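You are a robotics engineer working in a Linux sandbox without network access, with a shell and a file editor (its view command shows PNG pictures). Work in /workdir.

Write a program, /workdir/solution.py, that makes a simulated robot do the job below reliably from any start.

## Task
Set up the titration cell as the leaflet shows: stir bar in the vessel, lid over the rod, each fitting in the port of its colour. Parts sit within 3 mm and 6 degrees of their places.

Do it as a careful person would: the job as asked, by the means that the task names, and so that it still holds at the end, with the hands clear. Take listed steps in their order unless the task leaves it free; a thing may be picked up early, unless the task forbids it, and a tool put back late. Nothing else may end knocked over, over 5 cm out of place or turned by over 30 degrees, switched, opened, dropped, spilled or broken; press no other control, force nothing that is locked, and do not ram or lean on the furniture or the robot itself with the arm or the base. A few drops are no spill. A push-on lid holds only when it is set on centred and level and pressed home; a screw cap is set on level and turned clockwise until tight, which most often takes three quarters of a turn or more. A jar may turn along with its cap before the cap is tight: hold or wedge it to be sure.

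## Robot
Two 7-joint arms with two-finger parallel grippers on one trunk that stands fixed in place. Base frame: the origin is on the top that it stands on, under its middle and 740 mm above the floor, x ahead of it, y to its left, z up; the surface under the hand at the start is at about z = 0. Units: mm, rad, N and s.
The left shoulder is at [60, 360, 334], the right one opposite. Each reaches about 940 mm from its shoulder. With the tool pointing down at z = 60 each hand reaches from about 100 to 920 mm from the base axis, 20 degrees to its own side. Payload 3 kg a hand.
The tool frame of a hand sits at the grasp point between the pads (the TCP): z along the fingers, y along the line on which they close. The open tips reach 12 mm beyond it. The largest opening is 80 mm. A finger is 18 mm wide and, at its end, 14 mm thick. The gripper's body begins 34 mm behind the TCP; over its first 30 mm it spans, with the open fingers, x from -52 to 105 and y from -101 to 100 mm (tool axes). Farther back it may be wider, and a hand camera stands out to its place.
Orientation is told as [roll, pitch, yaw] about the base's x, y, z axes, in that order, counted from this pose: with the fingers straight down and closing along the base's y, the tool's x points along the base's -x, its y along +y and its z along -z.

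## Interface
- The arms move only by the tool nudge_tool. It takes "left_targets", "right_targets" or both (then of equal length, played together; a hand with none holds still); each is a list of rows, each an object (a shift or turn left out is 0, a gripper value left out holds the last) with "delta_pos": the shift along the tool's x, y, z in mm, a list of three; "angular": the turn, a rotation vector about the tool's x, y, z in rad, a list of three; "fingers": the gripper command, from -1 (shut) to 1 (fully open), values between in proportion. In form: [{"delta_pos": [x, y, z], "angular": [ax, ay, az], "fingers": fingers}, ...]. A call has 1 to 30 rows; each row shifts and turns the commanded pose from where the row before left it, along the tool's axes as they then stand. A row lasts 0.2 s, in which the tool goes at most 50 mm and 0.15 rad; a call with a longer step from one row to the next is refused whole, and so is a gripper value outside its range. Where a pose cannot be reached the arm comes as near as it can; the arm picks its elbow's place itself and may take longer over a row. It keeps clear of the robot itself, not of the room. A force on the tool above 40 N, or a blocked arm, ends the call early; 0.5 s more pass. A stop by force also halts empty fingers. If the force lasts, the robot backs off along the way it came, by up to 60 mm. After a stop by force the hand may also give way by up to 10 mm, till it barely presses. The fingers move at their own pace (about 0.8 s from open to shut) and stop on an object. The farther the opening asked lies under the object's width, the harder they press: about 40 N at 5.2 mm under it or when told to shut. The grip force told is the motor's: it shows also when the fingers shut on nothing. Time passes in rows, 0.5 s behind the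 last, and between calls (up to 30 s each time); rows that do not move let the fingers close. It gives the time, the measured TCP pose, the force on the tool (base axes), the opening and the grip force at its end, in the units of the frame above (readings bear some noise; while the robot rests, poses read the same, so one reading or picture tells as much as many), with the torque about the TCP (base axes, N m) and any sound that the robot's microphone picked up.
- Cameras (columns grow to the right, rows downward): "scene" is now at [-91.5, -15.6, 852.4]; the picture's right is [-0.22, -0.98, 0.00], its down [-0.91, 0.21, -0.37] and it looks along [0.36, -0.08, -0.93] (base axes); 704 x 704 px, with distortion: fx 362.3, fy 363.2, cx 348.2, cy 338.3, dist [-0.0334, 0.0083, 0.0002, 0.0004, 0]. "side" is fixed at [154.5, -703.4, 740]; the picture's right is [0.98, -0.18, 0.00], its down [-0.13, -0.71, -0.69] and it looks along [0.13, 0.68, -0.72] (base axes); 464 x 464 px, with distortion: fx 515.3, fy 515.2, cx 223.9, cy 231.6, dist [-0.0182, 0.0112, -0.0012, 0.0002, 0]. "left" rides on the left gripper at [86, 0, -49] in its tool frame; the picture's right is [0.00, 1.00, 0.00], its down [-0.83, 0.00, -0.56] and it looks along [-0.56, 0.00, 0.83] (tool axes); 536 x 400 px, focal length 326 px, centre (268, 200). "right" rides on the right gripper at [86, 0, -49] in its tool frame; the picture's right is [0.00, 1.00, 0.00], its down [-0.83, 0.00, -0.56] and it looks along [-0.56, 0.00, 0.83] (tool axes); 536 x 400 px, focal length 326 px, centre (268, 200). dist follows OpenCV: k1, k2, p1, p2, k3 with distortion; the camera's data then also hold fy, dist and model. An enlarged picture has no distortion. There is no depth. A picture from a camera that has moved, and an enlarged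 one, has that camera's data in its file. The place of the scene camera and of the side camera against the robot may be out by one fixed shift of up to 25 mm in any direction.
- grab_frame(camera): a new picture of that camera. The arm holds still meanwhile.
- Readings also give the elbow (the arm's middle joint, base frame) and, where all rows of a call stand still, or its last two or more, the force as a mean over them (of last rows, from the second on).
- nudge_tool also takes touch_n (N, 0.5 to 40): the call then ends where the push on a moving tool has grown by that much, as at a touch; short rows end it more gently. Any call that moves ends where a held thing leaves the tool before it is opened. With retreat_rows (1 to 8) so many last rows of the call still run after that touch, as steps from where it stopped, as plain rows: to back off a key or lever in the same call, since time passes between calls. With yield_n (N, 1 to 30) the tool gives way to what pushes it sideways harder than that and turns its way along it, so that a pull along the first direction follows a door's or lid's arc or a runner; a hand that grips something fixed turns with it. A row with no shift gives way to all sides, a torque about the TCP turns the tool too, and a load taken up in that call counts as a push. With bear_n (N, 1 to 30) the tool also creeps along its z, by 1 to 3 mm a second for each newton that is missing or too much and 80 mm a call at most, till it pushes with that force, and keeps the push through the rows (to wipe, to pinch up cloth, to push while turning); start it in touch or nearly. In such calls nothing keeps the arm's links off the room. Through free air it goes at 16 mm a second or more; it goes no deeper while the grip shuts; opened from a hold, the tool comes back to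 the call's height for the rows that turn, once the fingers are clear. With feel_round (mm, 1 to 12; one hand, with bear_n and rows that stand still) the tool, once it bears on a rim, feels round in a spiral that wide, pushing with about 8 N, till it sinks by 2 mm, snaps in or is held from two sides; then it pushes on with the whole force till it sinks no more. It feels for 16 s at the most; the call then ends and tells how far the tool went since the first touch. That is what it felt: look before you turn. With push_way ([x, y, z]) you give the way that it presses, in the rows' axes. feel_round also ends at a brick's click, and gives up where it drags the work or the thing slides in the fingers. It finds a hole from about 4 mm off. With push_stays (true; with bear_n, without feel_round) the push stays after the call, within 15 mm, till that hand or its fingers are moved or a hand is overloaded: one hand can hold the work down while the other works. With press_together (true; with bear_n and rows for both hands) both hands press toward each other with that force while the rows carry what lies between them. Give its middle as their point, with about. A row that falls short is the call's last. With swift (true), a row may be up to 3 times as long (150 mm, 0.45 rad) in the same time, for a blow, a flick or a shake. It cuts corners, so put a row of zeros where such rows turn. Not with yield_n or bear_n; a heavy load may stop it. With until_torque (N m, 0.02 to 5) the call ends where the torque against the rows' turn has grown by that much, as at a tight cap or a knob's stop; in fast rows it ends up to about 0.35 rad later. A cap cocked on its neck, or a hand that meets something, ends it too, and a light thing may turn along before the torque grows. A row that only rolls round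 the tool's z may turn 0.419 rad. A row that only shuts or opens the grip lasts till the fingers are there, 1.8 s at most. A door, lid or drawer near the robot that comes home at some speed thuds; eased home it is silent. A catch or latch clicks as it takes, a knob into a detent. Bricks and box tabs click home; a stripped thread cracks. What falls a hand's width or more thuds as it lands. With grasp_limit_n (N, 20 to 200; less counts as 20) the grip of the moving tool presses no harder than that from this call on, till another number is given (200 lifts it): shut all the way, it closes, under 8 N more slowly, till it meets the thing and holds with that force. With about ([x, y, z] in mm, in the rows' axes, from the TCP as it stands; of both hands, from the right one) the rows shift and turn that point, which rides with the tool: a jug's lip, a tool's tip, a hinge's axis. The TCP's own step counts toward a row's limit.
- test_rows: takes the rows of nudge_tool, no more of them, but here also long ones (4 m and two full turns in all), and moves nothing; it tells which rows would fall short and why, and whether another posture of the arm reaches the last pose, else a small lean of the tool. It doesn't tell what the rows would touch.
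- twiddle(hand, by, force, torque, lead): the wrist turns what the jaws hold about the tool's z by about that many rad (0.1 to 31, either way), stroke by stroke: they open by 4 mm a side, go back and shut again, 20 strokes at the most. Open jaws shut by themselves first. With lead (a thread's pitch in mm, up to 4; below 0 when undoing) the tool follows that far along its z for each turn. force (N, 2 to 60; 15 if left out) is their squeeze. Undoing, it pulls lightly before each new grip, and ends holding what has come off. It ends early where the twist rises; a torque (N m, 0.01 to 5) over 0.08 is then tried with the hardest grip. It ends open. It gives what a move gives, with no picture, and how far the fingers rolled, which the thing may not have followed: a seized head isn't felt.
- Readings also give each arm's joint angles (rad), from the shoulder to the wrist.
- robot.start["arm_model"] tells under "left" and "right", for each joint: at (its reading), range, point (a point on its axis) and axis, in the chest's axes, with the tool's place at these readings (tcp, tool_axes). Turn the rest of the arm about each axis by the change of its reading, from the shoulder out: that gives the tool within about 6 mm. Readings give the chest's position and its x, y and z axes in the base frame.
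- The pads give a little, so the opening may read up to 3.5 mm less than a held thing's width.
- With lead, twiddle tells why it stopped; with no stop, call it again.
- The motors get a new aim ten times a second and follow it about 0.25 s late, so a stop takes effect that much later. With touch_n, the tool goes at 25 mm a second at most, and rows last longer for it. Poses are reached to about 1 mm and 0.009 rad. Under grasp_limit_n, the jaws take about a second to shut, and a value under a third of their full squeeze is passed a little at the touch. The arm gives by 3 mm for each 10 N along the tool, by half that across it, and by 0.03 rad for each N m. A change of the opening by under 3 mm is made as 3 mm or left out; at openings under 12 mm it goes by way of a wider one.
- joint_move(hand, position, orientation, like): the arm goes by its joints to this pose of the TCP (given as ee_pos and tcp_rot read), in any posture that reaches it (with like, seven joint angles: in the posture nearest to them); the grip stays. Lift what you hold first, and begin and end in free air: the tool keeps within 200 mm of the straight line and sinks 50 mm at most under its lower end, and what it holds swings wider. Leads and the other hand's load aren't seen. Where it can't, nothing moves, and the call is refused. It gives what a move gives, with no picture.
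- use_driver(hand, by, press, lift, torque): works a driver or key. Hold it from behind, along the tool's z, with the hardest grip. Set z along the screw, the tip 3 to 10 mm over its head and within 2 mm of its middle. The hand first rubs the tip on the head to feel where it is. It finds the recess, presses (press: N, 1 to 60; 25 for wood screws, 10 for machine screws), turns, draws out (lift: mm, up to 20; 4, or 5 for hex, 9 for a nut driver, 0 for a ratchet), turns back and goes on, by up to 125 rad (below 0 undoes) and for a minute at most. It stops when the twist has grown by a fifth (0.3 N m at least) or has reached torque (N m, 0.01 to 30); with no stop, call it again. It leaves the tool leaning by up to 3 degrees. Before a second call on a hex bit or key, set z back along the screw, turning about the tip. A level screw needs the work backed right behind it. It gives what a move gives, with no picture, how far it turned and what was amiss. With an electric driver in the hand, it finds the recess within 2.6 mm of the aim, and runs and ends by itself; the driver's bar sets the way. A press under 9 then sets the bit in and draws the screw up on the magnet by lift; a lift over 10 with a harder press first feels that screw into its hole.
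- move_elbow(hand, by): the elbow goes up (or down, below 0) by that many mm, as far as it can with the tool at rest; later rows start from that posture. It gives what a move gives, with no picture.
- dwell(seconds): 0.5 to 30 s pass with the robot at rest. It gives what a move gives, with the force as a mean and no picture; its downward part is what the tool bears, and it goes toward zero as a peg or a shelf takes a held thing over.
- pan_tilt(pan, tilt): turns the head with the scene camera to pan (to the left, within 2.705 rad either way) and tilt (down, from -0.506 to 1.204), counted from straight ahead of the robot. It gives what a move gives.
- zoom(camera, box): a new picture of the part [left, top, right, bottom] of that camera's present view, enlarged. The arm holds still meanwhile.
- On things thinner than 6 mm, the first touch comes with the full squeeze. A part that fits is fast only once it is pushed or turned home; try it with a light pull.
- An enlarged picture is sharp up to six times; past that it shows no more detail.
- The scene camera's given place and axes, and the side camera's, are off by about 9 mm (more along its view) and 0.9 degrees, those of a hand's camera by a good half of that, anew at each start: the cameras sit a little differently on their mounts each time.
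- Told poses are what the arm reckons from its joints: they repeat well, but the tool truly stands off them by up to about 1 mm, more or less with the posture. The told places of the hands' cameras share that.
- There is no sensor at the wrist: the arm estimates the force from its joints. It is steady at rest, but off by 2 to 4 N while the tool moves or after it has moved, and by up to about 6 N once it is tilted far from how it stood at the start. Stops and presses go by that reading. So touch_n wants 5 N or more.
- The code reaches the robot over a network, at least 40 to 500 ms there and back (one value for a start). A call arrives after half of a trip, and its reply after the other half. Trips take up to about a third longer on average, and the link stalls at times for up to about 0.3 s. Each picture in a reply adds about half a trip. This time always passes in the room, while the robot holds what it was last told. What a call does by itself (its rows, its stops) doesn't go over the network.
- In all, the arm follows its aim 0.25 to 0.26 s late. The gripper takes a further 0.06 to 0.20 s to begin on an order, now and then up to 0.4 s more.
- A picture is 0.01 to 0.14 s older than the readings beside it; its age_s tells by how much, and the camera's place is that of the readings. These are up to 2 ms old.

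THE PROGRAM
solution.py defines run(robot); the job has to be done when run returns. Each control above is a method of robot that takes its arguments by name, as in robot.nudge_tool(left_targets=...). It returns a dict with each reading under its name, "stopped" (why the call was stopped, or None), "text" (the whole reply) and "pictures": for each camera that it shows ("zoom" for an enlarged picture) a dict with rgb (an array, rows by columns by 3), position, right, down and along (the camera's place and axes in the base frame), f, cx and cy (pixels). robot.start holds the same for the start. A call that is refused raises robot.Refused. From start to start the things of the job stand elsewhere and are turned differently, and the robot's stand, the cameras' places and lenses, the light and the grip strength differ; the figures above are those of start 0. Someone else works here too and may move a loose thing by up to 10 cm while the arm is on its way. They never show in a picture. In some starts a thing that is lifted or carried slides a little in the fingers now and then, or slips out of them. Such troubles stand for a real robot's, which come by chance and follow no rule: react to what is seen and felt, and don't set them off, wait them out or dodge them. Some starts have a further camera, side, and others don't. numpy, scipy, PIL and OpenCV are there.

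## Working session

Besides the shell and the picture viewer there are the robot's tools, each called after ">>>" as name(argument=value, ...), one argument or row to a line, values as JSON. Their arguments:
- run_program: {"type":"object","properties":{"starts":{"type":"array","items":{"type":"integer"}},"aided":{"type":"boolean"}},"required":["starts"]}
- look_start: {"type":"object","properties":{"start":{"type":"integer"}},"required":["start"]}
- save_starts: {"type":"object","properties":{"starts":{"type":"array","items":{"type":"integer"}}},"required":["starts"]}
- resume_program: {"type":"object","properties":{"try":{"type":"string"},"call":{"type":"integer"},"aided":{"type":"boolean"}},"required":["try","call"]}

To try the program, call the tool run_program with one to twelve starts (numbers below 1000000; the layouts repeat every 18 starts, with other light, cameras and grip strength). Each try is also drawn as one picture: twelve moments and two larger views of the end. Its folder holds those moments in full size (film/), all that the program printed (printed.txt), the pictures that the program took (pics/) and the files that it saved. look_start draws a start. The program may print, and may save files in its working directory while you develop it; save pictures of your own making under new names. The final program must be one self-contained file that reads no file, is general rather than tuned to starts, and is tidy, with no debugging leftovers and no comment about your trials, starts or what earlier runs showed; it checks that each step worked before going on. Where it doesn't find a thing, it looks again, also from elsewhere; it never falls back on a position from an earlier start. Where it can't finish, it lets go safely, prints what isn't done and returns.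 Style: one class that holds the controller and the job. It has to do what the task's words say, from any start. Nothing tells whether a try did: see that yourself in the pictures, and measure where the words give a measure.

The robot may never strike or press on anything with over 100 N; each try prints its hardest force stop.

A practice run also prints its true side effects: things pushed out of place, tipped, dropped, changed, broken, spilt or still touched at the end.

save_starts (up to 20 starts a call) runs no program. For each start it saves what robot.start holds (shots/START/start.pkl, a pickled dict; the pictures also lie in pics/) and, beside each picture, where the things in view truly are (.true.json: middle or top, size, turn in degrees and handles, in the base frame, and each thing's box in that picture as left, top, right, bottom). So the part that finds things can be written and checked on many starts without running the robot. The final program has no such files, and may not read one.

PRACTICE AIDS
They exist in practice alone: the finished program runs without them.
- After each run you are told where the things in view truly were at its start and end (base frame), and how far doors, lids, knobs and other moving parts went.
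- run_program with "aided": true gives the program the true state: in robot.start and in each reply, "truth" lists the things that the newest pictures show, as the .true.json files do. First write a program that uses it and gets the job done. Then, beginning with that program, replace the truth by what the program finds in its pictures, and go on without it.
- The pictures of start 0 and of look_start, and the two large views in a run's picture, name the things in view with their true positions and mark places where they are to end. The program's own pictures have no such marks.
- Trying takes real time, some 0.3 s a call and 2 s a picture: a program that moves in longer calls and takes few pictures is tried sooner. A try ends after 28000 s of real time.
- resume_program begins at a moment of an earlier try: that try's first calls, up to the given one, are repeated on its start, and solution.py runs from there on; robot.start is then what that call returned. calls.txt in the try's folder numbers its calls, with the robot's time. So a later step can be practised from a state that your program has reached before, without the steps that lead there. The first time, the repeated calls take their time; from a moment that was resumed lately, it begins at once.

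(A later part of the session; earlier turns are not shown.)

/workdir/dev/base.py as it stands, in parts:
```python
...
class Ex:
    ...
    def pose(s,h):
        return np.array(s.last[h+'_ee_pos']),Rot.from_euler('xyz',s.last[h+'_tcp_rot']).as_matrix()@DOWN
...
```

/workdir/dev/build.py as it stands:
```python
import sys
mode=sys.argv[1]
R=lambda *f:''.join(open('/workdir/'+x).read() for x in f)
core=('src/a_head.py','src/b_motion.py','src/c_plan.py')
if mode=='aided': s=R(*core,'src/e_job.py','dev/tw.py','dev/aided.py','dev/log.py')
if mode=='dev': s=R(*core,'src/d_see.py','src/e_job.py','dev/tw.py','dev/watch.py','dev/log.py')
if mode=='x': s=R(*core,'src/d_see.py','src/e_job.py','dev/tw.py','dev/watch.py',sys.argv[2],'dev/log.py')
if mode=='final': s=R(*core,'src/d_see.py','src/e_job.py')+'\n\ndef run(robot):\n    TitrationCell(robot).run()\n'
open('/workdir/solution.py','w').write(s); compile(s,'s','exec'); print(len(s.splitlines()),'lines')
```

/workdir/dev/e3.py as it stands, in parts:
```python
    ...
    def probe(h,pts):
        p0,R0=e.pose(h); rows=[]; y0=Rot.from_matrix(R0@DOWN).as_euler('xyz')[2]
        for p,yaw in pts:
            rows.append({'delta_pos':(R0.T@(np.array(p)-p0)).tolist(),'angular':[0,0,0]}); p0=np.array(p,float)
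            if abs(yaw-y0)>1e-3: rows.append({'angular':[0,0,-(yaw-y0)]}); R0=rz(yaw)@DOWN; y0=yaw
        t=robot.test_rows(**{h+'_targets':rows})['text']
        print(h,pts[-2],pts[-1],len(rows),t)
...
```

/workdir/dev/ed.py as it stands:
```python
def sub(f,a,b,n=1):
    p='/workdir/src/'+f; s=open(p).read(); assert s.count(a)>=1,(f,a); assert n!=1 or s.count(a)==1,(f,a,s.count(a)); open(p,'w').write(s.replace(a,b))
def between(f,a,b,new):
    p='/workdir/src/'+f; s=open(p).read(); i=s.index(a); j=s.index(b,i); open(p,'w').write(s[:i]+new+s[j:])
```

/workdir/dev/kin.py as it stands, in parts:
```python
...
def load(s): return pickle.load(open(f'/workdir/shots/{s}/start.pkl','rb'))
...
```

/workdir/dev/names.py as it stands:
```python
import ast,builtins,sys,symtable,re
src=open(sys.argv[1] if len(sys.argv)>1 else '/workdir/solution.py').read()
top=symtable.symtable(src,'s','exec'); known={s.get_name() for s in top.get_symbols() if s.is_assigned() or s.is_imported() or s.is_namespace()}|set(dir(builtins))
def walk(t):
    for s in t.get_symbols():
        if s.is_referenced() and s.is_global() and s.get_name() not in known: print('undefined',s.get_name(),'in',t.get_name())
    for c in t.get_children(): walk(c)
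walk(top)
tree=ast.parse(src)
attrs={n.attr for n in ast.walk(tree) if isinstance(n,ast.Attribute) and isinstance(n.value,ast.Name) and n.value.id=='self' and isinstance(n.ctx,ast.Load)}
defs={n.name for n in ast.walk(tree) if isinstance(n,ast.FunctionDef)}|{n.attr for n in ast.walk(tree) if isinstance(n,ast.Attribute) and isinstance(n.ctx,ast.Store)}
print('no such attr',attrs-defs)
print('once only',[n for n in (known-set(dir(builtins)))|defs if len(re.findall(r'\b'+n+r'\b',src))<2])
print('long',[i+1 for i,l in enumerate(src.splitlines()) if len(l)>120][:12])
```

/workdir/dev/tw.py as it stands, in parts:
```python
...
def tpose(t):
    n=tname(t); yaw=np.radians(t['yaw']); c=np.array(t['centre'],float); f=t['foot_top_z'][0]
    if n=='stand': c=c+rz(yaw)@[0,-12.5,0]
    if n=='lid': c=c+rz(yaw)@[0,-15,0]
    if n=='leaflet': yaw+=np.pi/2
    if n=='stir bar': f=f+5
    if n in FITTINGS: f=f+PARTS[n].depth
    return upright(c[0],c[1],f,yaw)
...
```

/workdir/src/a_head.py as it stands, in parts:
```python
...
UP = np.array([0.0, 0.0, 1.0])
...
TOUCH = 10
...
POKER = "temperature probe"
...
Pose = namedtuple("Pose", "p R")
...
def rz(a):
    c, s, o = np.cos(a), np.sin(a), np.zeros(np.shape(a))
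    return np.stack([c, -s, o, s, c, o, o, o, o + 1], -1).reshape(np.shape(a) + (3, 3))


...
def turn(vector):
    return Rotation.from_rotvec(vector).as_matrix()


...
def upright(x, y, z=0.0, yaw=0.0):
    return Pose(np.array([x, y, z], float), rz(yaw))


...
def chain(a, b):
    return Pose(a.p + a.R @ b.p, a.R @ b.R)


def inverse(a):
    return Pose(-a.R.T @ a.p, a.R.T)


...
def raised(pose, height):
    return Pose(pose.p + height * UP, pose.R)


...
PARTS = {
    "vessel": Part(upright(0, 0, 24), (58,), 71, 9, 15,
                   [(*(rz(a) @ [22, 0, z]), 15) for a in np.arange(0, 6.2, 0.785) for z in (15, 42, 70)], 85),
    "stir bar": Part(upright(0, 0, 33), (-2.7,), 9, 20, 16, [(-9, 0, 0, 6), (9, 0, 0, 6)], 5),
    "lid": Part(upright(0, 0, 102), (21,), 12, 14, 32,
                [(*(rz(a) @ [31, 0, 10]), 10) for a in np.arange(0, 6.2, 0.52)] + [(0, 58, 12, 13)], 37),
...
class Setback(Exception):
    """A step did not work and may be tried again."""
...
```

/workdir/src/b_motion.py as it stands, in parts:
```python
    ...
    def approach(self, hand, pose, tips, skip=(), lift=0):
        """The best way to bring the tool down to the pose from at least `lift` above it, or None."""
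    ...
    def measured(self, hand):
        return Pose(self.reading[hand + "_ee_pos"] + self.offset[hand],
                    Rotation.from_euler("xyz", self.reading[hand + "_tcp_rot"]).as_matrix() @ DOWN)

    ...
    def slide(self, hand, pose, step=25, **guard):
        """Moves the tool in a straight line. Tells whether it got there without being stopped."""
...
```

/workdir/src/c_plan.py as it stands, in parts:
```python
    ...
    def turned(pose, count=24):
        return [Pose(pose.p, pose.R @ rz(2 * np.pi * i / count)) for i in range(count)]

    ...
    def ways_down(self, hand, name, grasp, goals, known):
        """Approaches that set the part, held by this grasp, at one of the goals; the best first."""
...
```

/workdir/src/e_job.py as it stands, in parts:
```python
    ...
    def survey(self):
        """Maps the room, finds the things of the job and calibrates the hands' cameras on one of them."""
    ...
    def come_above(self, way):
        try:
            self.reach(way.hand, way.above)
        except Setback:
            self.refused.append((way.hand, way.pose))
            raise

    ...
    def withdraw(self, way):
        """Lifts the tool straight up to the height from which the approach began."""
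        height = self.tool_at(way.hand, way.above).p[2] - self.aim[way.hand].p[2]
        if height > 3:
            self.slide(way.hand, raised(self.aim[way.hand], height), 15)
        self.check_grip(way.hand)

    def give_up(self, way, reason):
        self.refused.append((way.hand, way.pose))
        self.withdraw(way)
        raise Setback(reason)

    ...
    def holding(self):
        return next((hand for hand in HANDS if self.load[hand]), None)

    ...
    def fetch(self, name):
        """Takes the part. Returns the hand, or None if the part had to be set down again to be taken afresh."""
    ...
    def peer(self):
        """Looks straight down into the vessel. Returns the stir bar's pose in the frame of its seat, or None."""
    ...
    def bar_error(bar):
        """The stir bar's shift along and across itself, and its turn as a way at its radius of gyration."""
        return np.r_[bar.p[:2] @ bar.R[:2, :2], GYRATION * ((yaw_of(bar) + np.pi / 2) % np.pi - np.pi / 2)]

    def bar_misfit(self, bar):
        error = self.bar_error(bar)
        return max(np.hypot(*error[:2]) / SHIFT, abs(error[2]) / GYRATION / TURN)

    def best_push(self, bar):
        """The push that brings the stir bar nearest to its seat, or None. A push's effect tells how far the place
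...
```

View /workdir/v/a.png

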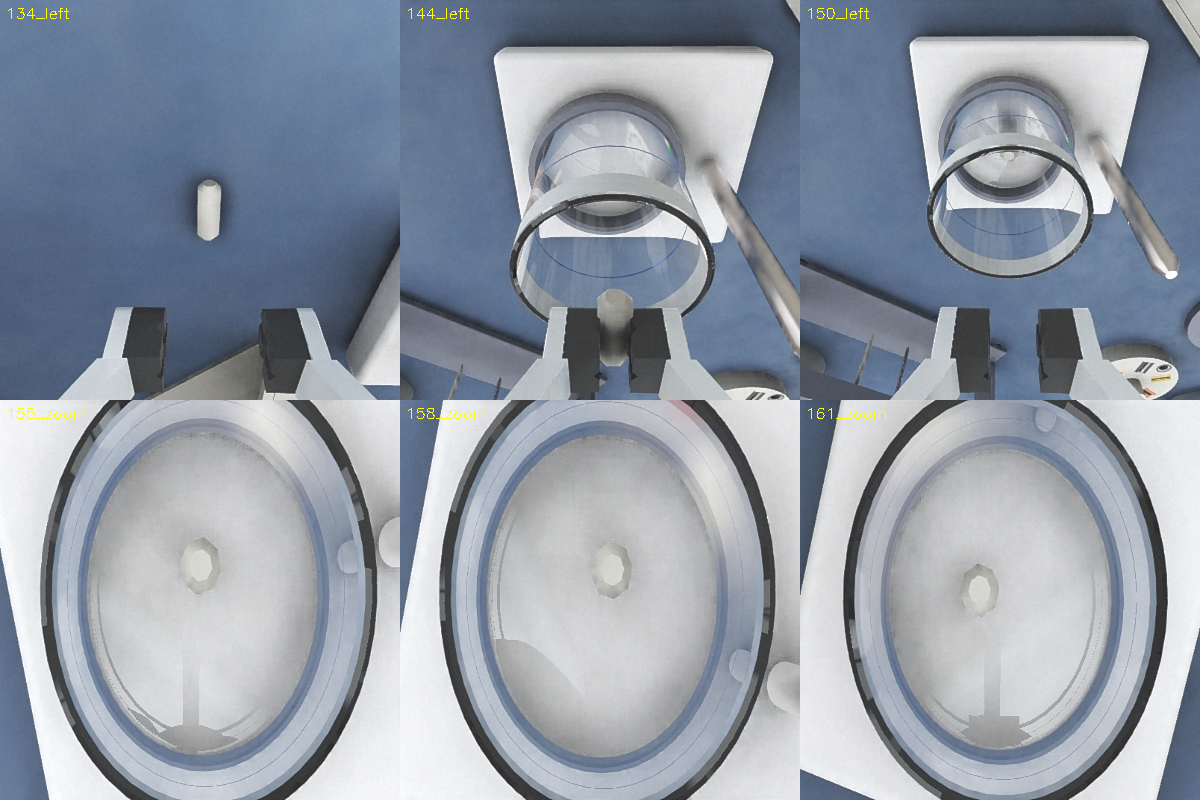

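```bash
cd /workdir/dev; cat > ag3.py <<'E'
from ed import *
between('e_job.py','    def stroke(self, hand, start, end):','    # ---------------------------------------------------------------- the job','''    def tip_at(self, way, point, height):
        """The tool's pose that holds the probe's tip over a point of the vessel's floor. The probe leans so that
        its plug keeps off the glass."""
        seat, grasp = self.seat("stir bar"), inverse(self.load[way.hand].pose)
        offset = seat.R @ [*point, 0]
        leaning = turn(np.cross(offset, UP) / 200) @ way.pose.R @ grasp.R.T
        tip = Pose(seat.p + offset + (height - 5) * UP, leaning)
        return chain(chain(tip, upright(0, 0, PARTS[POKER].depth)), grasp)

    def dip(self, hand, point):
        """Lowers the held probe into the vessel, to a little above a lying stir bar. Returns the approach."""
        goals = self.turned(raised(self.seat("stir bar"), PARTS[POKER].depth - 3))
        ways = self.ways_down(hand, POKER, inverse(self.load[hand].pose), goals, {})
        if not ways:
            raise Setback("the probe cannot reach into the vessel")
        way = ways[0]
        self.come_above(way)
        if not (self.slide(hand, self.tip_at(way, 0.7 * point, 100))
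                and self.slide(hand, self.tip_at(way, 0.7 * point, 25), 15, touch_n=TOUCH)):
            self.give_up(way, "the probe does not go into the vessel")
        self.slide(hand, self.tip_at(way, point, 14), 5, touch_n=TOUCH)
        return way

    def draw_out(self, way, point):
        self.slide(way.hand, self.tip_at(way, point, 20), 5)
        self.slide(way.hand, self.tip_at(way, 0.7 * point, 100), 15)
        self.withdraw(way)

    def stir(self, hand):
        """Moves the probe's tip inward in a spiral above the floor, which tips over a stir bar that stands on end."""
        angles = self.random.uniform(0, 2 * np.pi) + np.arange(36) * np.pi / 4
        points = np.minimum(np.arange(36, 0, -1), 27)[:, None] * rz(angles)[:, :2, 0]
        way = self.dip(hand, points[0])
        for point in points[1:]:
            if not self.slide(hand, self.tip_at(way, point, 14), 5, touch_n=TOUCH):
                break
        self.draw_out(way, point)

    def stroke(self, hand, start, end):
        """Moves the probe's tip over the floor between two points. Tells whether it came down beside the stir bar,
        not on it."""
        way = self.dip(hand, start)
        self.slide(hand, self.tip_at(way, start, -3), 2, touch_n=6)
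        height = max(self.measured(hand).p[2] - self.tip_at(way, start, 0).p[2], -2) + 2
        back = start
        if height < 9.5:
            back = end + 2 * (start - end) / np.linalg.norm(start - end)
            self.slide(hand, self.tip_at(way, start, height), 2)
            self.slide(hand, self.tip_at(way, end, height), 1.5, touch_n=TOUCH)
            self.slide(hand, self.tip_at(way, back, height), 2)
        self.draw_out(way, back)
        return height < 9.5

    def centre_bar(self):
        """If the stir bar has landed askew or on its end, pushes it into place with the tip of the probe."""
        bias, bar, stirs = np.zeros(2), self.bar, 3
        for _ in range(18):
            push = bar and self.bar_misfit(bar) > (0.6 if self.holding() else 0.75) and self.best_push(bar)
            if not (push if bar else stirs):
                break
            try:
                hand = self.holding() or self.fetch(POKER)
                if hand and push:
                    pushed = self.stroke(hand, push.start - bias, push.end - bias)
                    before, bar = bar, self.peer()
                    if bar:
                        moved = self.bar_error(chain(inverse(before), bar)) @ push.effect
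                        bias = np.clip(bias + push.way * (0.5 * (moved - push.length) if pushed else 2), -3, 3)
                elif hand:
                    stirs -= 1
                    self.stir(hand)
                    bar = self.peer()
            except Setback as setback:
                print(f"stir bar: {setback}")
        self.doubts.pop("stir bar", None)
        if not bar:
            self.doubts["stir bar"] = "was put in the vessel, but is not seen lying there"
        elif self.bar_misfit(bar) > 1:
            self.doubts["stir bar"] = "lies in the vessel, but not in its place"

''')
E
python3 ag3.py; cd ..; python3 dev/build.py final; python3 dev/names.py; python3 dev/build.py dev; cat dev/watch.py dev/tw.py | head -80; cat dev/poke.py
```

```text
1662 lines
no such attr set()
once only ['__init__']
long []
1739 lines

class DEV(TitrationCell):
    def tr(s, name):
        T = [t for t in (s.robot.truth or []) if tname(t) == name]
        return T[0] if T else None
    def calibrate(s, name):
        r = super().calibrate(name)
        if name != 'stand' or not r or np.abs(s.offset['right']).max() > 1.5: print('calib', name, r, s.offset['right'][:2])
        return r
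    def check_load(s, hand, view):
        old = s.load[hand]; super().check_load(hand, view)
        if s.load[hand] is not old:
            d = chain(s.load[hand].pose, inverse(old.pose)); print('slid', old.name, s.load[hand].firm, d.p.round(1), np.degrees(turn_of(d.R)).round(), 'call', len(s.robot.log))
    def misfit(s, name, view):
        r = super().misfit(name, view)
        if r is None or r > .8: print('misfit', name, r and round(r, 2), 'call', len(s.robot.log))
        return r
    def search(s, name):
        print('search', name, 'call', len(s.robot.log)); return super().search(name)
    def peer(s):
        b = super().peer(); t, st = s.tr('stir bar'), s.tr('stand')
        e = t and st and s.bar_error(chain(inverse(tpose(st)), tpose(t)))
        f = lambda e: None if e is None else '%.1f %.0f' % (np.hypot(*e[:2]), np.degrees(e[2] / GYRATION))
        print('bar', f(b and s.bar_error(b)), 'true', f(e)); return b
    def lower(s, hand, pose, allowance, seek):
        n = len(s.robot.log); r = super().lower(hand, pose, allowance, seek); n = len(s.robot.log) - n
        if n > 1: print('lower', s.load[hand].name, n, r, 'call', len(s.robot.log))
        return r
# truth helpers
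TN={'cell stand':'stand','titration vessel':'vessel','long stir bar':'stir bar','cell lid':'lid','electrode sleeve':'sleeve','port stopper':'stopper','glass electrode':'electrode','fitting holder':'holder'}
def tname(t): return TN.get(t['name'],t['name'])
def tpose(t):
    n=tname(t); yaw=np.radians(t['yaw']); c=np.array(t['centre'],float); f=t['foot_top_z'][0]
    if n=='stand': c=c+rz(yaw)@[0,-12.5,0]
    if n=='lid': c=c+rz(yaw)@[0,-15,0]
    if n=='leaflet': yaw+=np.pi/2
    if n=='stir bar': f=f+5
    if n in FITTINGS: f=f+PARTS[n].depth
    return upright(c[0],c[1],f,yaw)
KEEP={0:(418,-525),1:(418,-225),2:(418,-525),3:(418,-425),4:(418,-125),5:(418,-525),6:(418,-425),7:(368,-475),8:(418,-425),9:(418,-125),10:(418,-425),11:(418,-425),12:(418,-325),13:(418,-475),14:(418,-325),15:(418,-225),16:(368,-475),17:(418,-425)}
LEAF={0:(580,-74,-87),1:(613,223,-88),2:(599,-128,-91),3:(618,78,-92),4:(619,394,-91),5:(622,-50,-90),6:(582,-35,-95),7:(565,-38,-92),8:(593,116,-84),9:(622,350,-90),10:(620,94,-90),11:(606,3,-86),12:(615,149,-90),13:(603,83,-89),14:(622,150,-90),15:(622,250,-90),16:(518,-104,-96),17:(596,51,-88)}
def room_of(s):
    k=KEEP[s%18]; l=LEAF[s%18]
    return np.array([k[0]+312.,k[1]+1075.]),[upright(l[0],l[1],0,np.radians(l[2]+90)),upright(k[0]+204,k[1]-165)]

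class DEV(DEV):
    def bar(s):
        b, st = s.tr('stir bar'), s.tr('stand')
        e = chain(inverse(tpose(st)), tpose(b)); return e.p[:2], (yaw_of(e) + np.pi/2) % np.pi - np.pi/2, b['tilt']
    def run(s):
        s.survey()
        for name in ('vessel', 'stir bar'):
            for k in range(8):
                try: s.install(name, False)
                except Setback as e: print(name, e)
                if name in s.done: break
        s.peer(HANDS); print('drop', s.bar())
        hand, _ = s.take(POKER)
        way = s.ways_down(hand, POKER, inverse(s.load[hand].pose), s.turned(raised(s.seat('stir bar'), 76)), {})[0]
        rs = np.random.default_rng(int(abs(s.at['stand'].p[0]) * 100))
        s.peer([hand]); c, a, tl = s.bar()
        for k in range(14):
            u = np.array([np.cos(a), np.sin(a)]); n = np.array([-u[1], u[0]])
            for _ in range(200):
                kind = rs.choice([-8, 8, 0, 99, -4, 4, 11, -11]); g = rs.choice([-1, 1]); d = rs.uniform(3, 9)
                w = g * (u if kind == 99 else n); p = c - w * (16.5 if kind == 99 else 6) + (0 if kind == 99 else kind * u)
                if np.linalg.norm(p - 3.5 * w) < 29.5 and np.linalg.norm(c + d * w) < 11: break
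            h = s.stroke(hand, way, p - 3.5 * w, p + d * w)
            s.peer([hand]); c2, a2, tl = s.bar()
            m = c2 - c; da = np.degrees((a2 - a + np.pi/2) % np.pi - np.pi/2)
            print('s', kind, 'g', g, 'd %.1f h %.1f -> along %.1f side %.1f turn %.0f tilt %d' % (d, h, m @ w, m @ [-w[1], w[0]], da * g, tl)); c, a = c2, a2
        s.set_aside(hand); s.park()
```

>>> run_program(
  starts=[1038],
  aided=true,
)

```text
start 1038: the program ran to its end; ended at 538 s after 301 calls; force stops 0; side effects: none; picture: runs/036_start1038/film.png
truly, at the start (base frame, mm): cell stand middle [409.0, -4.0, 70.0], turned -137.0 degrees; titration vessel middle [257.0, 170.0, 43.0], turned -135.0 degrees; long stir bar middle [461.0, 277.0, 5.0], turned -33.0 degrees; cell lid middle [415.0, 381.0, 19.0], turned -114.0 degrees; electrode sleeve middle [141.0, 36.0, 98.0], turned -84.0 degrees; glass electrode middle [158.0, -124.0, 79.0], turned -84.0 degrees; dosing tip middle [149.0, -44.0, 81.0], turned -84.0 degrees; temperature probe middle [154.0, -84.0, 83.0], turned -84.0 degrees; drying tube middle [162.0, -163.0, 117.0], turned -84.0 degrees; port stopper middle [145.0, -4.0, 107.0], turned -84.0 degrees; leaflet middle [615.0, 149.0, 133.0], turned -90.0 degrees; leaflet middle [622.0, -490.0, 133.0], turned -90.0 degrees; keeper disc middle [418.0, -325.0, 12.0], turned -90.0 degrees
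truly, at the end (base frame, mm): cell stand middle [409.0, -4.0, 70.0], turned -137.0 degrees; titration vessel middle [401.0, 6.0, 67.0], turned -138.0 degrees; long stir bar middle [402.0, 6.0, 33.0], turned -137.0 degrees; cell lid middle [411.0, -6.0, 121.0], turned -137.0 degrees; electrode sleeve middle [417.0, -13.0, 121.0], turned -14.0 degrees; glass electrode middle [417.0, -13.0, 114.0], turned 147.0 degrees; dosing tip middle [423.0, 16.0, 105.0], turned -100.0 degrees; temperature probe middle [388.0, -16.0, 107.0], turned -92.0 degrees; drying tube middle [397.0, 30.0, 140.0], turned -153.0 degrees; port stopper middle [376.0, 9.0, 131.0], turned -43.0 degrees
bar 1.3 1 true 1.7 0
The cell is set up.
t 537.9 calls 301 pics 82 cpu 103
```

```bash
cd /workdir; cat > dev/stand.py <<'E'
class DEV(DEV):
    """test rig: goes on from a moment at which vessel and bar are in"""
    def stir(s, hand):
        n = len(s.robot.log); super().stir(hand)
        print('stirred', len(s.robot.log) - n, 'calls; stops', [e['reply']['stopped'][:40] for e in s.robot.log[n:] if e.get('reply', {}).get('stopped')])
    def assemble(s):
        global THINGS
        THINGS = ('stand', 'holder', 'lid'); s.random = np.random.default_rng(SEED)
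        s.at['stand'] = tpose(dict(name='cell stand', yaw=-137, centre=[409, -4, 70], foot_top_z=[0, 0]))
        s.done = ['vessel', 'stir bar']; s.survey()
        s.bar = s.peer(); s.centre_bar(); print(s.doubts); s.done = s.done + list(PARTS)[2:] * 0
SEED = 0
E
python3 dev/build.py x dev/stand.py; sed -n 125,138p runs/035_start1038/calls.txt
```

```text
1751 lines
125 273.2 s grab_frame
126 274.5 s nudge_tool
127 276.0 s nudge_tool
128 278.4 s joint_move
129 278.7 s grab_frame
130 279.2 s zoom
131 281.7 s joint_move
132 282.0 s grab_frame
133 282.5 s zoom
134 286.5 s joint_move
135 286.8 s grab_frame
136 287.4 s zoom
137 291.3 s joint_move
138 291.5 s grab_frame
```

>>> resume_program(
  try="035_start1038",
  call=136,
  aided=true,
)

```text
start 1038: the program ran to its end; ended at 636 s after 202 calls; force stops 0; side effects: none; picture: runs/037_start1038/film.png
truly, at the start (base frame, mm): cell stand middle [409.0, -4.0, 70.0], turned -137.0 degrees; titration vessel middle [257.0, 170.0, 43.0], turned -135.0 degrees; long stir bar middle [461.0, 277.0, 5.0], turned -33.0 degrees; cell lid middle [415.0, 381.0, 19.0], turned -114.0 degrees; electrode sleeve middle [141.0, 36.0, 98.0], turned -84.0 degrees; glass electrode middle [158.0, -124.0, 79.0], turned -84.0 degrees; dosing tip middle [149.0, -44.0, 81.0], turned -84.0 degrees; temperature probe middle [154.0, -84.0, 83.0], turned -84.0 degrees; drying tube middle [162.0, -163.0, 117.0], turned -84.0 degrees; port stopper middle [145.0, -4.0, 107.0], turned -84.0 degrees; leaflet middle [615.0, 149.0, 133.0], turned -90.0 degrees; leaflet middle [622.0, -490.0, 133.0], turned -90.0 degrees; keeper disc middle [418.0, -325.0, 12.0], turned -90.0 degrees
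truly, at the end (base frame, mm): cell stand middle [409.0, -4.0, 70.0], turned -137.0 degrees; titration vessel middle [402.0, 5.0, 67.0], turned -135.0 degrees; long stir bar middle [402.0, 5.0, 33.0], turned -135.0 degrees; cell lid middle [415.0, 381.0, 19.0], turned -114.0 degrees; electrode sleeve middle [141.0, 36.0, 98.0], turned -84.0 degrees; glass electrode middle [158.0, -124.0, 79.0], turned -84.0 degrees; dosing tip middle [149.0, -44.0, 81.0], turned -84.0 degrees; temperature probe middle [156.0, -83.0, 83.0], turned -84.0 degrees; drying tube middle [162.0, -163.0, 117.0], turned -84.0 degrees; port stopper middle [145.0, -4.0, 107.0], turned -84.0 degrees
bar None true 8.1 43
stirred 43 calls; stops []
bar 3.7 50 true 4.5 50
bar 5.1 34 true 4.5 34
bar 2.0 18 true 2.5 17
bar 2.7 12 true 2.9 9
bar 1.3 7 true 1.9 5
bar 1.2 2 true 1.5 2
{}
The lid is not in place.
The sleeve is not in place.
The stopper is not in place.
The temperature probe is not in place.
The dosing tip is not in place.
The drying tube is not in place.
The electrode is not in place.
t 635.9 calls 202 pics 44 cpu 60
```

```bash
cd /workdir; sed -i 's/^SEED = 0/SEED = 5/; s/s.done = s.done + list(PARTS)\[2:\] \* 0/s.holding() and s.set_aside(s.holding()); s.park(); s.done = list(PARTS); s.park = lambda: None/' dev/stand.py; python3 dev/build.py x dev/stand.py
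```

```text
1751 lines
```

>>> resume_program(
  try="035_start1038",
  call=136,
  aided=true,
)

```text
start 1038: the program ran to its end; ended at 756 s after 246 calls; force stops 0; side effects: none; picture: runs/038_start1038/film.png
truly, at the start (base frame, mm): cell stand middle [409.0, -4.0, 70.0], turned -137.0 degrees; titration vessel middle [257.0, 170.0, 43.0], turned -135.0 degrees; long stir bar middle [461.0, 277.0, 5.0], turned -33.0 degrees; cell lid middle [415.0, 381.0, 19.0], turned -114.0 degrees; electrode sleeve middle [141.0, 36.0, 98.0], turned -84.0 degrees; glass electrode middle [158.0, -124.0, 79.0], turned -84.0 degrees; dosing tip middle [149.0, -44.0, 81.0], turned -84.0 degrees; temperature probe middle [154.0, -84.0, 83.0], turned -84.0 degrees; drying tube middle [162.0, -163.0, 117.0], turned -84.0 degrees; port stopper middle [145.0, -4.0, 107.0], turned -84.0 degrees; leaflet middle [615.0, 149.0, 133.0], turned -90.0 degrees; leaflet middle [622.0, -490.0, 133.0], turned -90.0 degrees; keeper disc middle [418.0, -325.0, 12.0], turned -90.0 degrees
truly, at the end (base frame, mm): cell stand middle [409.0, -4.0, 70.0], turned -137.0 degrees; titration vessel middle [402.0, 5.0, 67.0], turned -135.0 degrees; long stir bar middle [401.0, 6.0, 33.0], turned -137.0 degrees; cell lid middle [415.0, 381.0, 19.0], turned -114.0 degrees; electrode sleeve middle [141.0, 36.0, 98.0], turned -84.0 degrees; glass electrode middle [158.0, -124.0, 79.0], turned -84.0 degrees; dosing tip middle [149.0, -44.0, 81.0], turned -84.0 degrees; temperature probe middle [155.0, -84.0, 83.0], turned -95.0 degrees; drying tube middle [162.0, -163.0, 117.0], turned -84.0 degrees; port stopper middle [145.0, -4.0, 107.0], turned -84.0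 degrees
bar None true 8.1 43
stirred 43 calls; stops []
bar 9.4 88 true 10.0 -90
bar 9.1 74 true 8.7 75
bar 9.7 55 true 9.2 55
bar 12.2 34 true 10.4 33
bar 7.2 19 true 6.9 18
bar 6.0 8 true 6.0 7
bar 0.8 8 true 1.0 6
bar 0.8 4 true 1.5 3
bar 0.8 1 true 1.0 0
{}
The cell is set up.
t 755.6 calls 246 pics 50 cpu 113
```

```bash
cd /workdir; sed -i 's/^SEED = 5/SEED = 11/' dev/stand.py; python3 dev/build.py x dev/stand.py
```

```text
1751 lines
```

>>> resume_program(
  try="035_start1038",
  call=136,
  aided=true,
)

```text
start 1038: the program ran to its end; ended at 922 s after 368 calls; force stops 0; side effects: none; picture: runs/039_start1038/film.png
truly, at the start (base frame, mm): cell stand middle [409.0, -4.0, 70.0], turned -137.0 degrees; titration vessel middle [257.0, 170.0, 43.0], turned -135.0 degrees; long stir bar middle [461.0, 277.0, 5.0], turned -33.0 degrees; cell lid middle [415.0, 381.0, 19.0], turned -114.0 degrees; electrode sleeve middle [141.0, 36.0, 98.0], turned -84.0 degrees; glass electrode middle [158.0, -124.0, 79.0], turned -84.0 degrees; dosing tip middle [149.0, -44.0, 81.0], turned -84.0 degrees; temperature probe middle [154.0, -84.0, 83.0], turned -84.0 degrees; drying tube middle [162.0, -163.0, 117.0], turned -84.0 degrees; port stopper middle [145.0, -4.0, 107.0], turned -84.0 degrees; leaflet middle [615.0, 149.0, 133.0], turned -90.0 degrees; leaflet middle [622.0, -490.0, 133.0], turned -90.0 degrees; keeper disc middle [418.0, -325.0, 12.0], turned -90.0 degrees
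truly, at the end (base frame, mm): cell stand middle [409.0, -4.0, 70.0], turned -137.0 degrees; titration vessel middle [402.0, 5.0, 67.0], turned -135.0 degrees; long stir bar middle [401.0, 6.0, 33.0], turned -135.0 degrees; cell lid middle [415.0, 381.0, 19.0], turned -114.0 degrees; electrode sleeve middle [141.0, 36.0, 98.0], turned -84.0 degrees; glass electrode middle [158.0, -124.0, 79.0], turned -84.0 degrees; dosing tip middle [149.0, -44.0, 81.0], turned -84.0 degrees; temperature probe middle [155.0, -85.0, 84.0], turned -95.0 degrees; drying tube middle [162.0, -163.0, 117.0], turned -84.0 degrees; port stopper middle [145.0, -4.0, 107.0], turned -84.0 degrees
bar None true 8.1 43
stirred 44 calls; stops []
bar 10.5 88 true 10.2 89
bar 11.9 70 true 10.3 70
bar 8.5 53 true 7.9 52
bar 0.6 52 true 1.0 51
bar 6.0 36 true 6.6 36
bar 2.8 22 true 2.9 20
bar 2.5 16 true 2.7 14
bar 1.8 12 true 2.4 10
bar 2.5 8 true 2.7 6
bar 1.8 4 true 2.4 3
bar 1.3 5 true 0.5 3
bar 1.1 4 true 1.2 3
bar 0.9 4 true 0.5 2
bar 0.0 4 true 0.5 2
bar 0.8 3 true 1.0 2
{}
The cell is set up.
t 922.3 calls 368 pics 62 cpu 115
```

```bash
cd /workdir; rm -rf src_bak7; cp -r src src_bak7; python3 dev/build.py final; python3 dev/names.py; cp solution.py final_v4.py
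```

```text
1662 lines
no such attr set()
once only ['__init__']
long []
```

>>> run_program(
  starts=[1042,1043,1044,1045,1046,1047,1048,1049,1050],
)

```text
start 1042: the program ran to its end; ended at 562 s after 327 calls; force stops 0; side effects: none; picture: runs/040_start1042/film.png
truly, at the start (base frame, mm): cell stand middle [268.0, 165.0, 70.0], turned -173.0 degrees; titration vessel middle [121.0, -131.0, 43.0], turned -135.0 degrees; long stir bar middle [90.0, 192.0, 5.0], turned 55.0 degrees; cell lid middle [248.0, 411.0, 19.0], turned -93.0 degrees; electrode sleeve middle [235.0, -38.0, 98.0], turned -71.0 degrees; glass electrode middle [287.0, -189.0, 79.0], turned -71.0 degrees; dosing tip middle [261.0, -114.0, 81.0], turned -71.0 degrees; temperature probe middle [274.0, -152.0, 83.0], turned -71.0 degrees; drying tube middle [301.0, -227.0, 117.0], turned -71.0 degrees; port stopper middle [248.0, -76.0, 107.0], turned -71.0 degrees; leaflet middle [518.0, -104.0, 133.0], turned -96.0 degrees; fitting holder middle [268.0, -133.0, 49.0], turned -71.0 degrees
truly, at the end (base frame, mm): cell stand middle [268.0, 165.0, 70.0], turned -173.0 degrees; titration vessel middle [266.0, 177.0, 67.0], turned -112.0 degrees; long stir bar middle [267.0, 177.0, 33.0], turned -173.0 degrees; cell lid middle [268.0, 162.0, 121.0], turned -173.0 degrees; electrode sleeve middle [270.0, 152.0, 121.0], turned -55.0 degrees; glass electrode middle [269.0, 152.0, 114.0], turned 7.0 degrees; dosing tip middle [291.0, 173.0, 105.0], turned -93.0 degrees; temperature probe middle [244.0, 166.0, 107.0], turned -113.0 degrees; drying tube middle [278.0, 199.0, 140.0], turned -38.0 degrees; port stopper middle [250.0, 195.0, 131.0], turned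 -27.0 degrees
The cell is set up.

start 1043: the program ran to its end; ended at 576 s after 290 calls; force stops 0; side effects: none; picture: runs/040_start1043/film.png
truly, at the start (base frame, mm): cell stand middle [190.0, 75.0, 70.0], turned 61.0 degrees; titration vessel middle [107.0, 225.0, 43.0], turned 105.0 degrees; long stir bar middle [213.0, 266.0, 5.0], turned 70.0 degrees; cell lid middle [374.0, 142.0, 19.0], turned 154.0 degrees; electrode sleeve middle [346.0, -23.0, 98.0], turned -68.0 degrees; glass electrode middle [405.0, -172.0, 79.0], turned -68.0 degrees; dosing tip middle [375.0, -97.0, 81.0], turned -68.0 degrees; temperature probe middle [390.0, -135.0, 83.0], turned -68.0 degrees; drying tube middle [419.0, -209.0, 117.0], turned -68.0 degrees; port stopper middle [361.0, -60.0, 107.0], turned -68.0 degrees; leaflet middle [596.0, 51.0, 133.0], turned -88.0 degrees; leaflet middle [622.0, -590.0, 133.0], turned -90.0 degrees; keeper disc middle [418.0, -425.0, 12.0], turned -90.0 degrees; fitting holder middle [383.0, -116.0, 49.0], turned -68.0 degrees
truly, at the end (base frame, mm): cell stand middle [190.0, 75.0, 70.0], turned 61.0 degrees; titration vessel middle [201.0, 69.0, 67.0], turned 165.0 degrees; long stir bar middle [200.0, 68.0, 33.0], turned -119.0 degrees; cell lid middle [188.0, 77.0, 121.0], turned 62.0 degrees; electrode sleeve middle [179.0, 81.0, 121.0], turned -58.0 degrees; glass electrode middle [179.0, 81.0, 114.0], turned 30.0 degrees; dosing tip middle [183.0, 52.0, 105.0], turned -57.0 degrees; temperature probe middle [206.0, 94.0, 107.0], turned -104.0 degrees; drying tube middle [212.0, 47.0, 140.0], turned 31.0 degrees; port stopper middle [226.0, 73.0, 131.0], turned -18.0 degrees
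The cell is set up.

start 1044: the program ran to its end; ended at 494 s after 278 calls; force stops 0; side effects: none; picture: runs/040_start1044/film.png
truly, at the start (base frame, mm): cell stand middle [249.0, -35.0, 70.0], turned -105.0 degrees; titration vessel middle [397.0, 10.0, 43.0], turned 157.0 degrees; long stir bar middle [457.0, 176.0, 5.0], turned -99.0 degrees; cell lid middle [146.0, 184.0, 19.0], turned -161.0 degrees; electrode sleeve middle [214.0, -216.0, 98.0], turned -69.0 degrees; glass electrode middle [270.0, -366.0, 79.0], turned -69.0 degrees; dosing tip middle [242.0, -291.0, 81.0], turned -69.0 degrees; temperature probe middle [256.0, -328.0, 83.0], turned -69.0 degrees; drying tube middle [285.0, -403.0, 117.0], turned -69.0 degrees; port stopper middle [228.0, -253.0, 107.0], turned -69.0 degrees; leaflet middle [580.0, -74.0, 133.0], turned -87.0 degrees; keeper disc middle [418.0, -525.0, 12.0], turned -90.0 degrees; slotted carrier middle [273.0, -525.0, 18.0], turned -90.0 degrees; fitting holder middle [249.0, -310.0, 49.0], turned -69.0 degrees; leaflet middle [622.0, -690.0, 133.0], turned -90.0 degrees; basket foot middle [278.0, -690.0, 74.0], turned -90.0 degrees
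truly, at the end (base frame, mm): cell stand middle [249.0, -35.0, 70.0], turned -105.0 degrees; titration vessel middle [237.0, -31.0, 67.0], turned -158.0 degrees; long stir bar middle [236.0, -31.0, 33.0], turned -106.0 degrees; cell lid middle [251.0, -35.0, 121.0], turned -104.0 degrees; electrode sleeve middle [261.0, -37.0, 121.0], turned 31.0 degrees; glass electrode middle [261.0, -37.0, 114.0], turned -14.0 degrees; dosing tip middle [250.0, -10.0, 105.0], turned -38.0 degrees; temperature probe middle [238.0, -56.0, 107.0], turned 89.0 degrees; drying tube middle [220.0, -12.0, 140.0], turned -120.0 degrees; port stopper middle [214.0, -41.0, 131.0], turned -45.0 degrees
The cell is set up.

start 1045: the program ran to its end; ended at 496 s after 284 calls; force stops 0; side effects: none; picture: runs/040_start1045/film.png
truly, at the start (base frame, mm): cell stand middle [402.0, 312.0, 70.0], turned -121.0 degrees; titration vessel middle [202.0, 300.0, 43.0], turned 165.0 degrees; long stir bar middle [508.0, 554.0, 5.0], turned 59.0 degrees; cell lid middle [281.0, 499.0, 19.0], turned 119.0 degrees; electrode sleeve middle [198.0, 148.0, 98.0], turned -104.0 degrees; glass electrode middle [159.0, -8.0, 79.0], turned -104.0 degrees; dosing tip middle [178.0, 70.0, 81.0], turned -104.0 degrees; temperature probe middle [168.0, 31.0, 83.0], turned -104.0 degrees; drying tube middle [149.0, -46.0, 117.0], turned -104.0 degrees; port stopper middle [188.0, 109.0, 107.0], turned -104.0 degrees; leaflet middle [613.0, 223.0, 133.0], turned -88.0 degrees; keeper disc middle [418.0, -225.0, 12.0], turned -90.0 degrees
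truly, at the end (base frame, mm): cell stand middle [402.0, 312.0, 70.0], turned -121.0 degrees; titration vessel middle [391.0, 319.0, 67.0], turned 13.0 degrees; long stir bar middle [392.0, 319.0, 33.0], turned -121.0 degrees; cell lid middle [404.0, 311.0, 121.0], turned -121.0 degrees; electrode sleeve middle [413.0, 306.0, 121.0], turned -61.0 degrees; glass electrode middle [413.0, 306.0, 114.0], turned 104.0 degrees; dosing tip middle [410.0, 336.0, 105.0], turned 49.0 degrees; temperature probe middle [385.0, 294.0, 107.0], turned -77.0 degrees; drying tube middle [381.0, 342.0, 140.0], turned 28.0 degrees; port stopper middle [366.0, 317.0, 131.0], turned 18.0 degrees
vessel: the fingers cannot come down beside the vessel
The cell is set up.

start 1046: the program ran to its end; ended at 436 s after 259 calls; force stops 0; side effects: none; picture: runs/040_start1046/film.png
truly, at the start (base frame, mm): cell stand middle [336.0, 75.0, 70.0], turned -73.0 degrees; titration vessel middle [371.0, -78.0, 43.0], turned 58.0 degrees; long stir bar middle [394.0, 236.0, 5.0], turned 91.0 degrees; cell lid middle [172.0, 237.0, 19.0], turned 21.0 degrees; electrode sleeve middle [246.0, -73.0, 98.0], turned -110.0 degrees; glass electrode middle [191.0, -224.0, 79.0], turned -110.0 degrees; dosing tip middle [219.0, -149.0, 81.0], turned -110.0 degrees; temperature probe middle [205.0, -186.0, 83.0], turned -110.0 degrees; drying tube middle [178.0, -262.0, 117.0], turned -110.0 degrees; port stopper middle [232.0, -111.0, 107.0], turned -110.0 degrees; leaflet middle [599.0, -128.0, 133.0], turned -91.0 degrees; fitting holder middle [212.0, -168.0, 49.0], turned -110.0 degrees; keeper disc middle [418.0, -525.0, 12.0], turned -90.0 degrees
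truly, at the end (base frame, mm): cell stand middle [336.0, 75.0, 70.0], turned -73.0 degrees; titration vessel middle [324.0, 72.0, 67.0], turned 151.0 degrees; long stir bar middle [324.0, 71.0, 33.0], turned 108.0 degrees; cell lid middle [338.0, 76.0, 121.0], turned -74.0 degrees; electrode sleeve middle [347.0, 79.0, 121.0], turned 1.0 degrees; glass electrode middle [347.0, 79.0, 114.0], turned -43.0 degrees; dosing tip middle [324.0, 97.0, 105.0], turned -121.0 degrees; temperature probe middle [338.0, 52.0, 107.0], turned -44.0 degrees; drying tube middle [300.0, 80.0, 140.0], turned -87.0 degrees; port stopper middle [308.0, 52.0, 131.0], turned 46.0 degrees
The cell is set up.

start 1047: the program ran to its end; ended at 594 s after 288 calls; force stops 0; side effects: none; picture: runs/040_start1047/film.png
truly, at the start (base frame, mm): cell stand middle [400.0, -61.0, 70.0], turned -156.0 degrees; titration vessel middle [416.0, 239.0, 43.0], turned 66.0 degrees; long stir bar middle [195.0, 210.0, 5.0], turned 20.0 degrees; cell lid middle [190.0, 405.0, 19.0], turned 175.0 degrees; electrode sleeve middle [170.0, 42.0, 98.0], turned -87.0 degrees; glass electrode middle [179.0, -117.0, 79.0], turned -87.0 degrees; dosing tip middle [174.0, -37.0, 81.0], turned -87.0 degrees; temperature probe middle [176.0, -77.0, 83.0], turned -87.0 degrees; drying tube middle [181.0, -157.0, 117.0], turned -87.0 degrees; port stopper middle [172.0, 3.0, 107.0], turned -87.0 degrees; leaflet middle [618.0, 78.0, 133.0], turned -92.0 degrees
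truly, at the end (base frame, mm): cell stand middle [400.0, -61.0, 70.0], turned -156.0 degrees; titration vessel middle [395.0, -50.0, 67.0], turned 47.0 degrees; long stir bar middle [395.0, -50.0, 33.0], turned 25.0 degrees; cell lid middle [401.0, -64.0, 121.0], turned -155.0 degrees; electrode sleeve middle [406.0, -73.0, 121.0], turned -35.0 degrees; glass electrode middle [406.0, -73.0, 114.0], turned -35.0 degrees; dosing tip middle [420.0, -47.0, 105.0], turned -115.0 degrees; temperature probe middle [377.0, -67.0, 107.0], turned -126.0 degrees; drying tube middle [400.0, -25.0, 140.0], turned -4.0 degrees; port stopper middle [373.0, -38.0, 131.0], turned 118.0 degrees
lid: the grip on the lid failed
lid: the lid is not where it was
The cell is set up.

start 1048: the program ran to its end; ended at 479 s after 268 calls; force stops 0; side effects: none; picture: runs/040_start1048/film.png
truly, at the start (base frame, mm): cell stand middle [408.0, 224.0, 70.0], turned 58.0 degrees; titration vessel middle [166.0, 515.0, 43.0], turned 152.0 degrees; long stir bar middle [158.0, 675.0, 5.0], turned -1.0 degrees; cell lid middle [324.0, 493.0, 19.0], turned -138.0 degrees; electrode sleeve middle [236.0, 327.0, 98.0], turned -91.0 degrees; glass electrode middle [232.0, 167.0, 79.0], turned -91.0 degrees; dosing tip middle [234.0, 247.0, 81.0], turned -91.0 degrees; temperature probe middle [233.0, 207.0, 83.0], turned -91.0 degrees; drying tube middle [232.0, 127.0, 117.0], turned -91.0 degrees; port stopper middle [235.0, 287.0, 107.0], turned -91.0 degrees; fitting holder middle [234.0, 227.0, 49.0], turned -91.0 degrees; keeper disc middle [418.0, -125.0, 12.0], turned -90.0 degrees; leaflet middle [619.0, 394.0, 133.0], turned -91.0 degrees; slotted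 carrier middle [273.0, -125.0, 18.0], turned -90.0 degrees; leaflet middle [622.0, -290.0, 133.0], turned -90.0 degrees
truly, at the end (base frame, mm): cell stand middle [408.0, 224.0, 70.0], turned 58.0 degrees; titration vessel middle [420.0, 218.0, 67.0], turned 61.0 degrees; long stir bar middle [419.0, 217.0, 33.0], turned 59.0 degrees; cell lid middle [407.0, 226.0, 121.0], turned 59.0 degrees; electrode sleeve middle [398.0, 231.0, 121.0], turned 105.0 degrees; glass electrode middle [398.0, 231.0, 114.0], turned 105.0 degrees; dosing tip middle [401.0, 201.0, 105.0], turned -171.0 degrees; temperature probe middle [425.0, 242.0, 107.0], turned -107.0 degrees; drying tube middle [430.0, 195.0, 140.0], turned 29.0 degrees; port stopper middle [445.0, 221.0, 131.0], turned -27.0 degrees
The cell is set up.

start 1049: the program ran to its end; ended at 481 s after 269 calls; force stops 0; side effects: none; picture: runs/040_start1049/film.png
truly, at the start (base frame, mm): cell stand middle [409.0, -1.0, 70.0], turned 48.0 degrees; titration vessel middle [381.0, 205.0, 43.0], turned 90.0 degrees; long stir bar middle [306.0, 193.0, 5.0], turned 22.0 degrees; cell lid middle [182.0, 179.0, 19.0], turned -117.0 degrees; electrode sleeve middle [172.0, -52.0, 98.0], turned -98.0 degrees; glass electrode middle [151.0, -210.0, 79.0], turned -98.0 degrees; dosing tip middle [161.0, -131.0, 81.0], turned -98.0 degrees; temperature probe middle [156.0, -171.0, 83.0], turned -98.0 degrees; drying tube middle [145.0, -250.0, 117.0], turned -98.0 degrees; port stopper middle [167.0, -91.0, 107.0], turned -98.0 degrees; leaflet middle [622.0, -50.0, 133.0], turned -90.0 degrees; keeper disc middle [418.0, -525.0, 12.0], turned -90.0 degrees; slotted carrier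 middle [273.0, -525.0, 18.0], turned -90.0 degrees; leaflet middle [622.0, -690.0, 133.0], turned -90.0 degrees
truly, at the end (base frame, mm): cell stand middle [409.0, -1.0, 70.0], turned 48.0 degrees; titration vessel middle [419.0, -9.0, 67.0], turned -161.0 degrees; long stir bar middle [419.0, -10.0, 33.0], turned -132.0 degrees; cell lid middle [407.0, 2.0, 121.0], turned 48.0 degrees; electrode sleeve middle [400.0, 9.0, 121.0], turned -43.0 degrees; glass electrode middle [401.0, 9.0, 114.0], turned -86.0 degrees; dosing tip middle [397.0, -21.0, 105.0], turned -95.0 degrees; temperature probe middle [428.0, 14.0, 107.0], turned -56.0 degrees; drying tube middle [424.0, -33.0, 140.0], turned -148.0 degrees; port stopper middle [444.0, -11.0, 131.0], turned 149.0 degrees
dosing tip: the dosing tip slipped out of the fingers
The cell is set up.

start 1050: the program ran to its end; ended at 489 s after 285 calls; force stops 0; side effects: none; picture: runs/040_start1050/film.png
truly, at the start (base frame, mm): cell stand middle [315.0, 126.0, 70.0], turned -126.0 degrees; titration vessel middle [459.0, 354.0, 43.0], turned 89.0 degrees; long stir bar middle [162.0, 136.0, 5.0], turned 172.0 degrees; cell lid middle [265.0, 440.0, 19.0], turned -164.0 degrees; electrode sleeve middle [256.0, -7.0, 98.0], turned -88.0 degrees; glass electrode middle [261.0, -167.0, 79.0], turned -88.0 degrees; dosing tip middle [259.0, -87.0, 81.0], turned -88.0 degrees; temperature probe middle [260.0, -127.0, 83.0], turned -88.0 degrees; drying tube middle [263.0, -207.0, 117.0], turned -88.0 degrees; port stopper middle [257.0, -47.0, 107.0], turned -88.0 degrees; leaflet middle [582.0, -35.0, 133.0], turned -95.0 degrees; fitting holder middle [259.0, -107.0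, 49.0], turned -88.0 degrees
truly, at the end (base frame, mm): cell stand middle [315.0, 126.0, 70.0], turned -126.0 degrees; titration vessel middle [305.0, 133.0, 67.0], turned 83.0 degrees; long stir bar middle [305.0, 133.0, 33.0], turned 54.0 degrees; cell lid middle [317.0, 124.0, 121.0], turned -125.0 degrees; electrode sleeve middle [324.0, 118.0, 121.0], turned -39.0 degrees; glass electrode middle [325.0, 118.0, 114.0], turned 159.0 degrees; dosing tip middle [324.0, 148.0, 105.0], turned -94.0 degrees; temperature probe middle [297.0, 109.0, 107.0], turned -96.0 degrees; drying tube middle [296.0, 157.0, 140.0], turned -155.0 degrees; port stopper middle [280.0, 133.0, 131.0], turned -159.0 degrees
The cell is set up.
```

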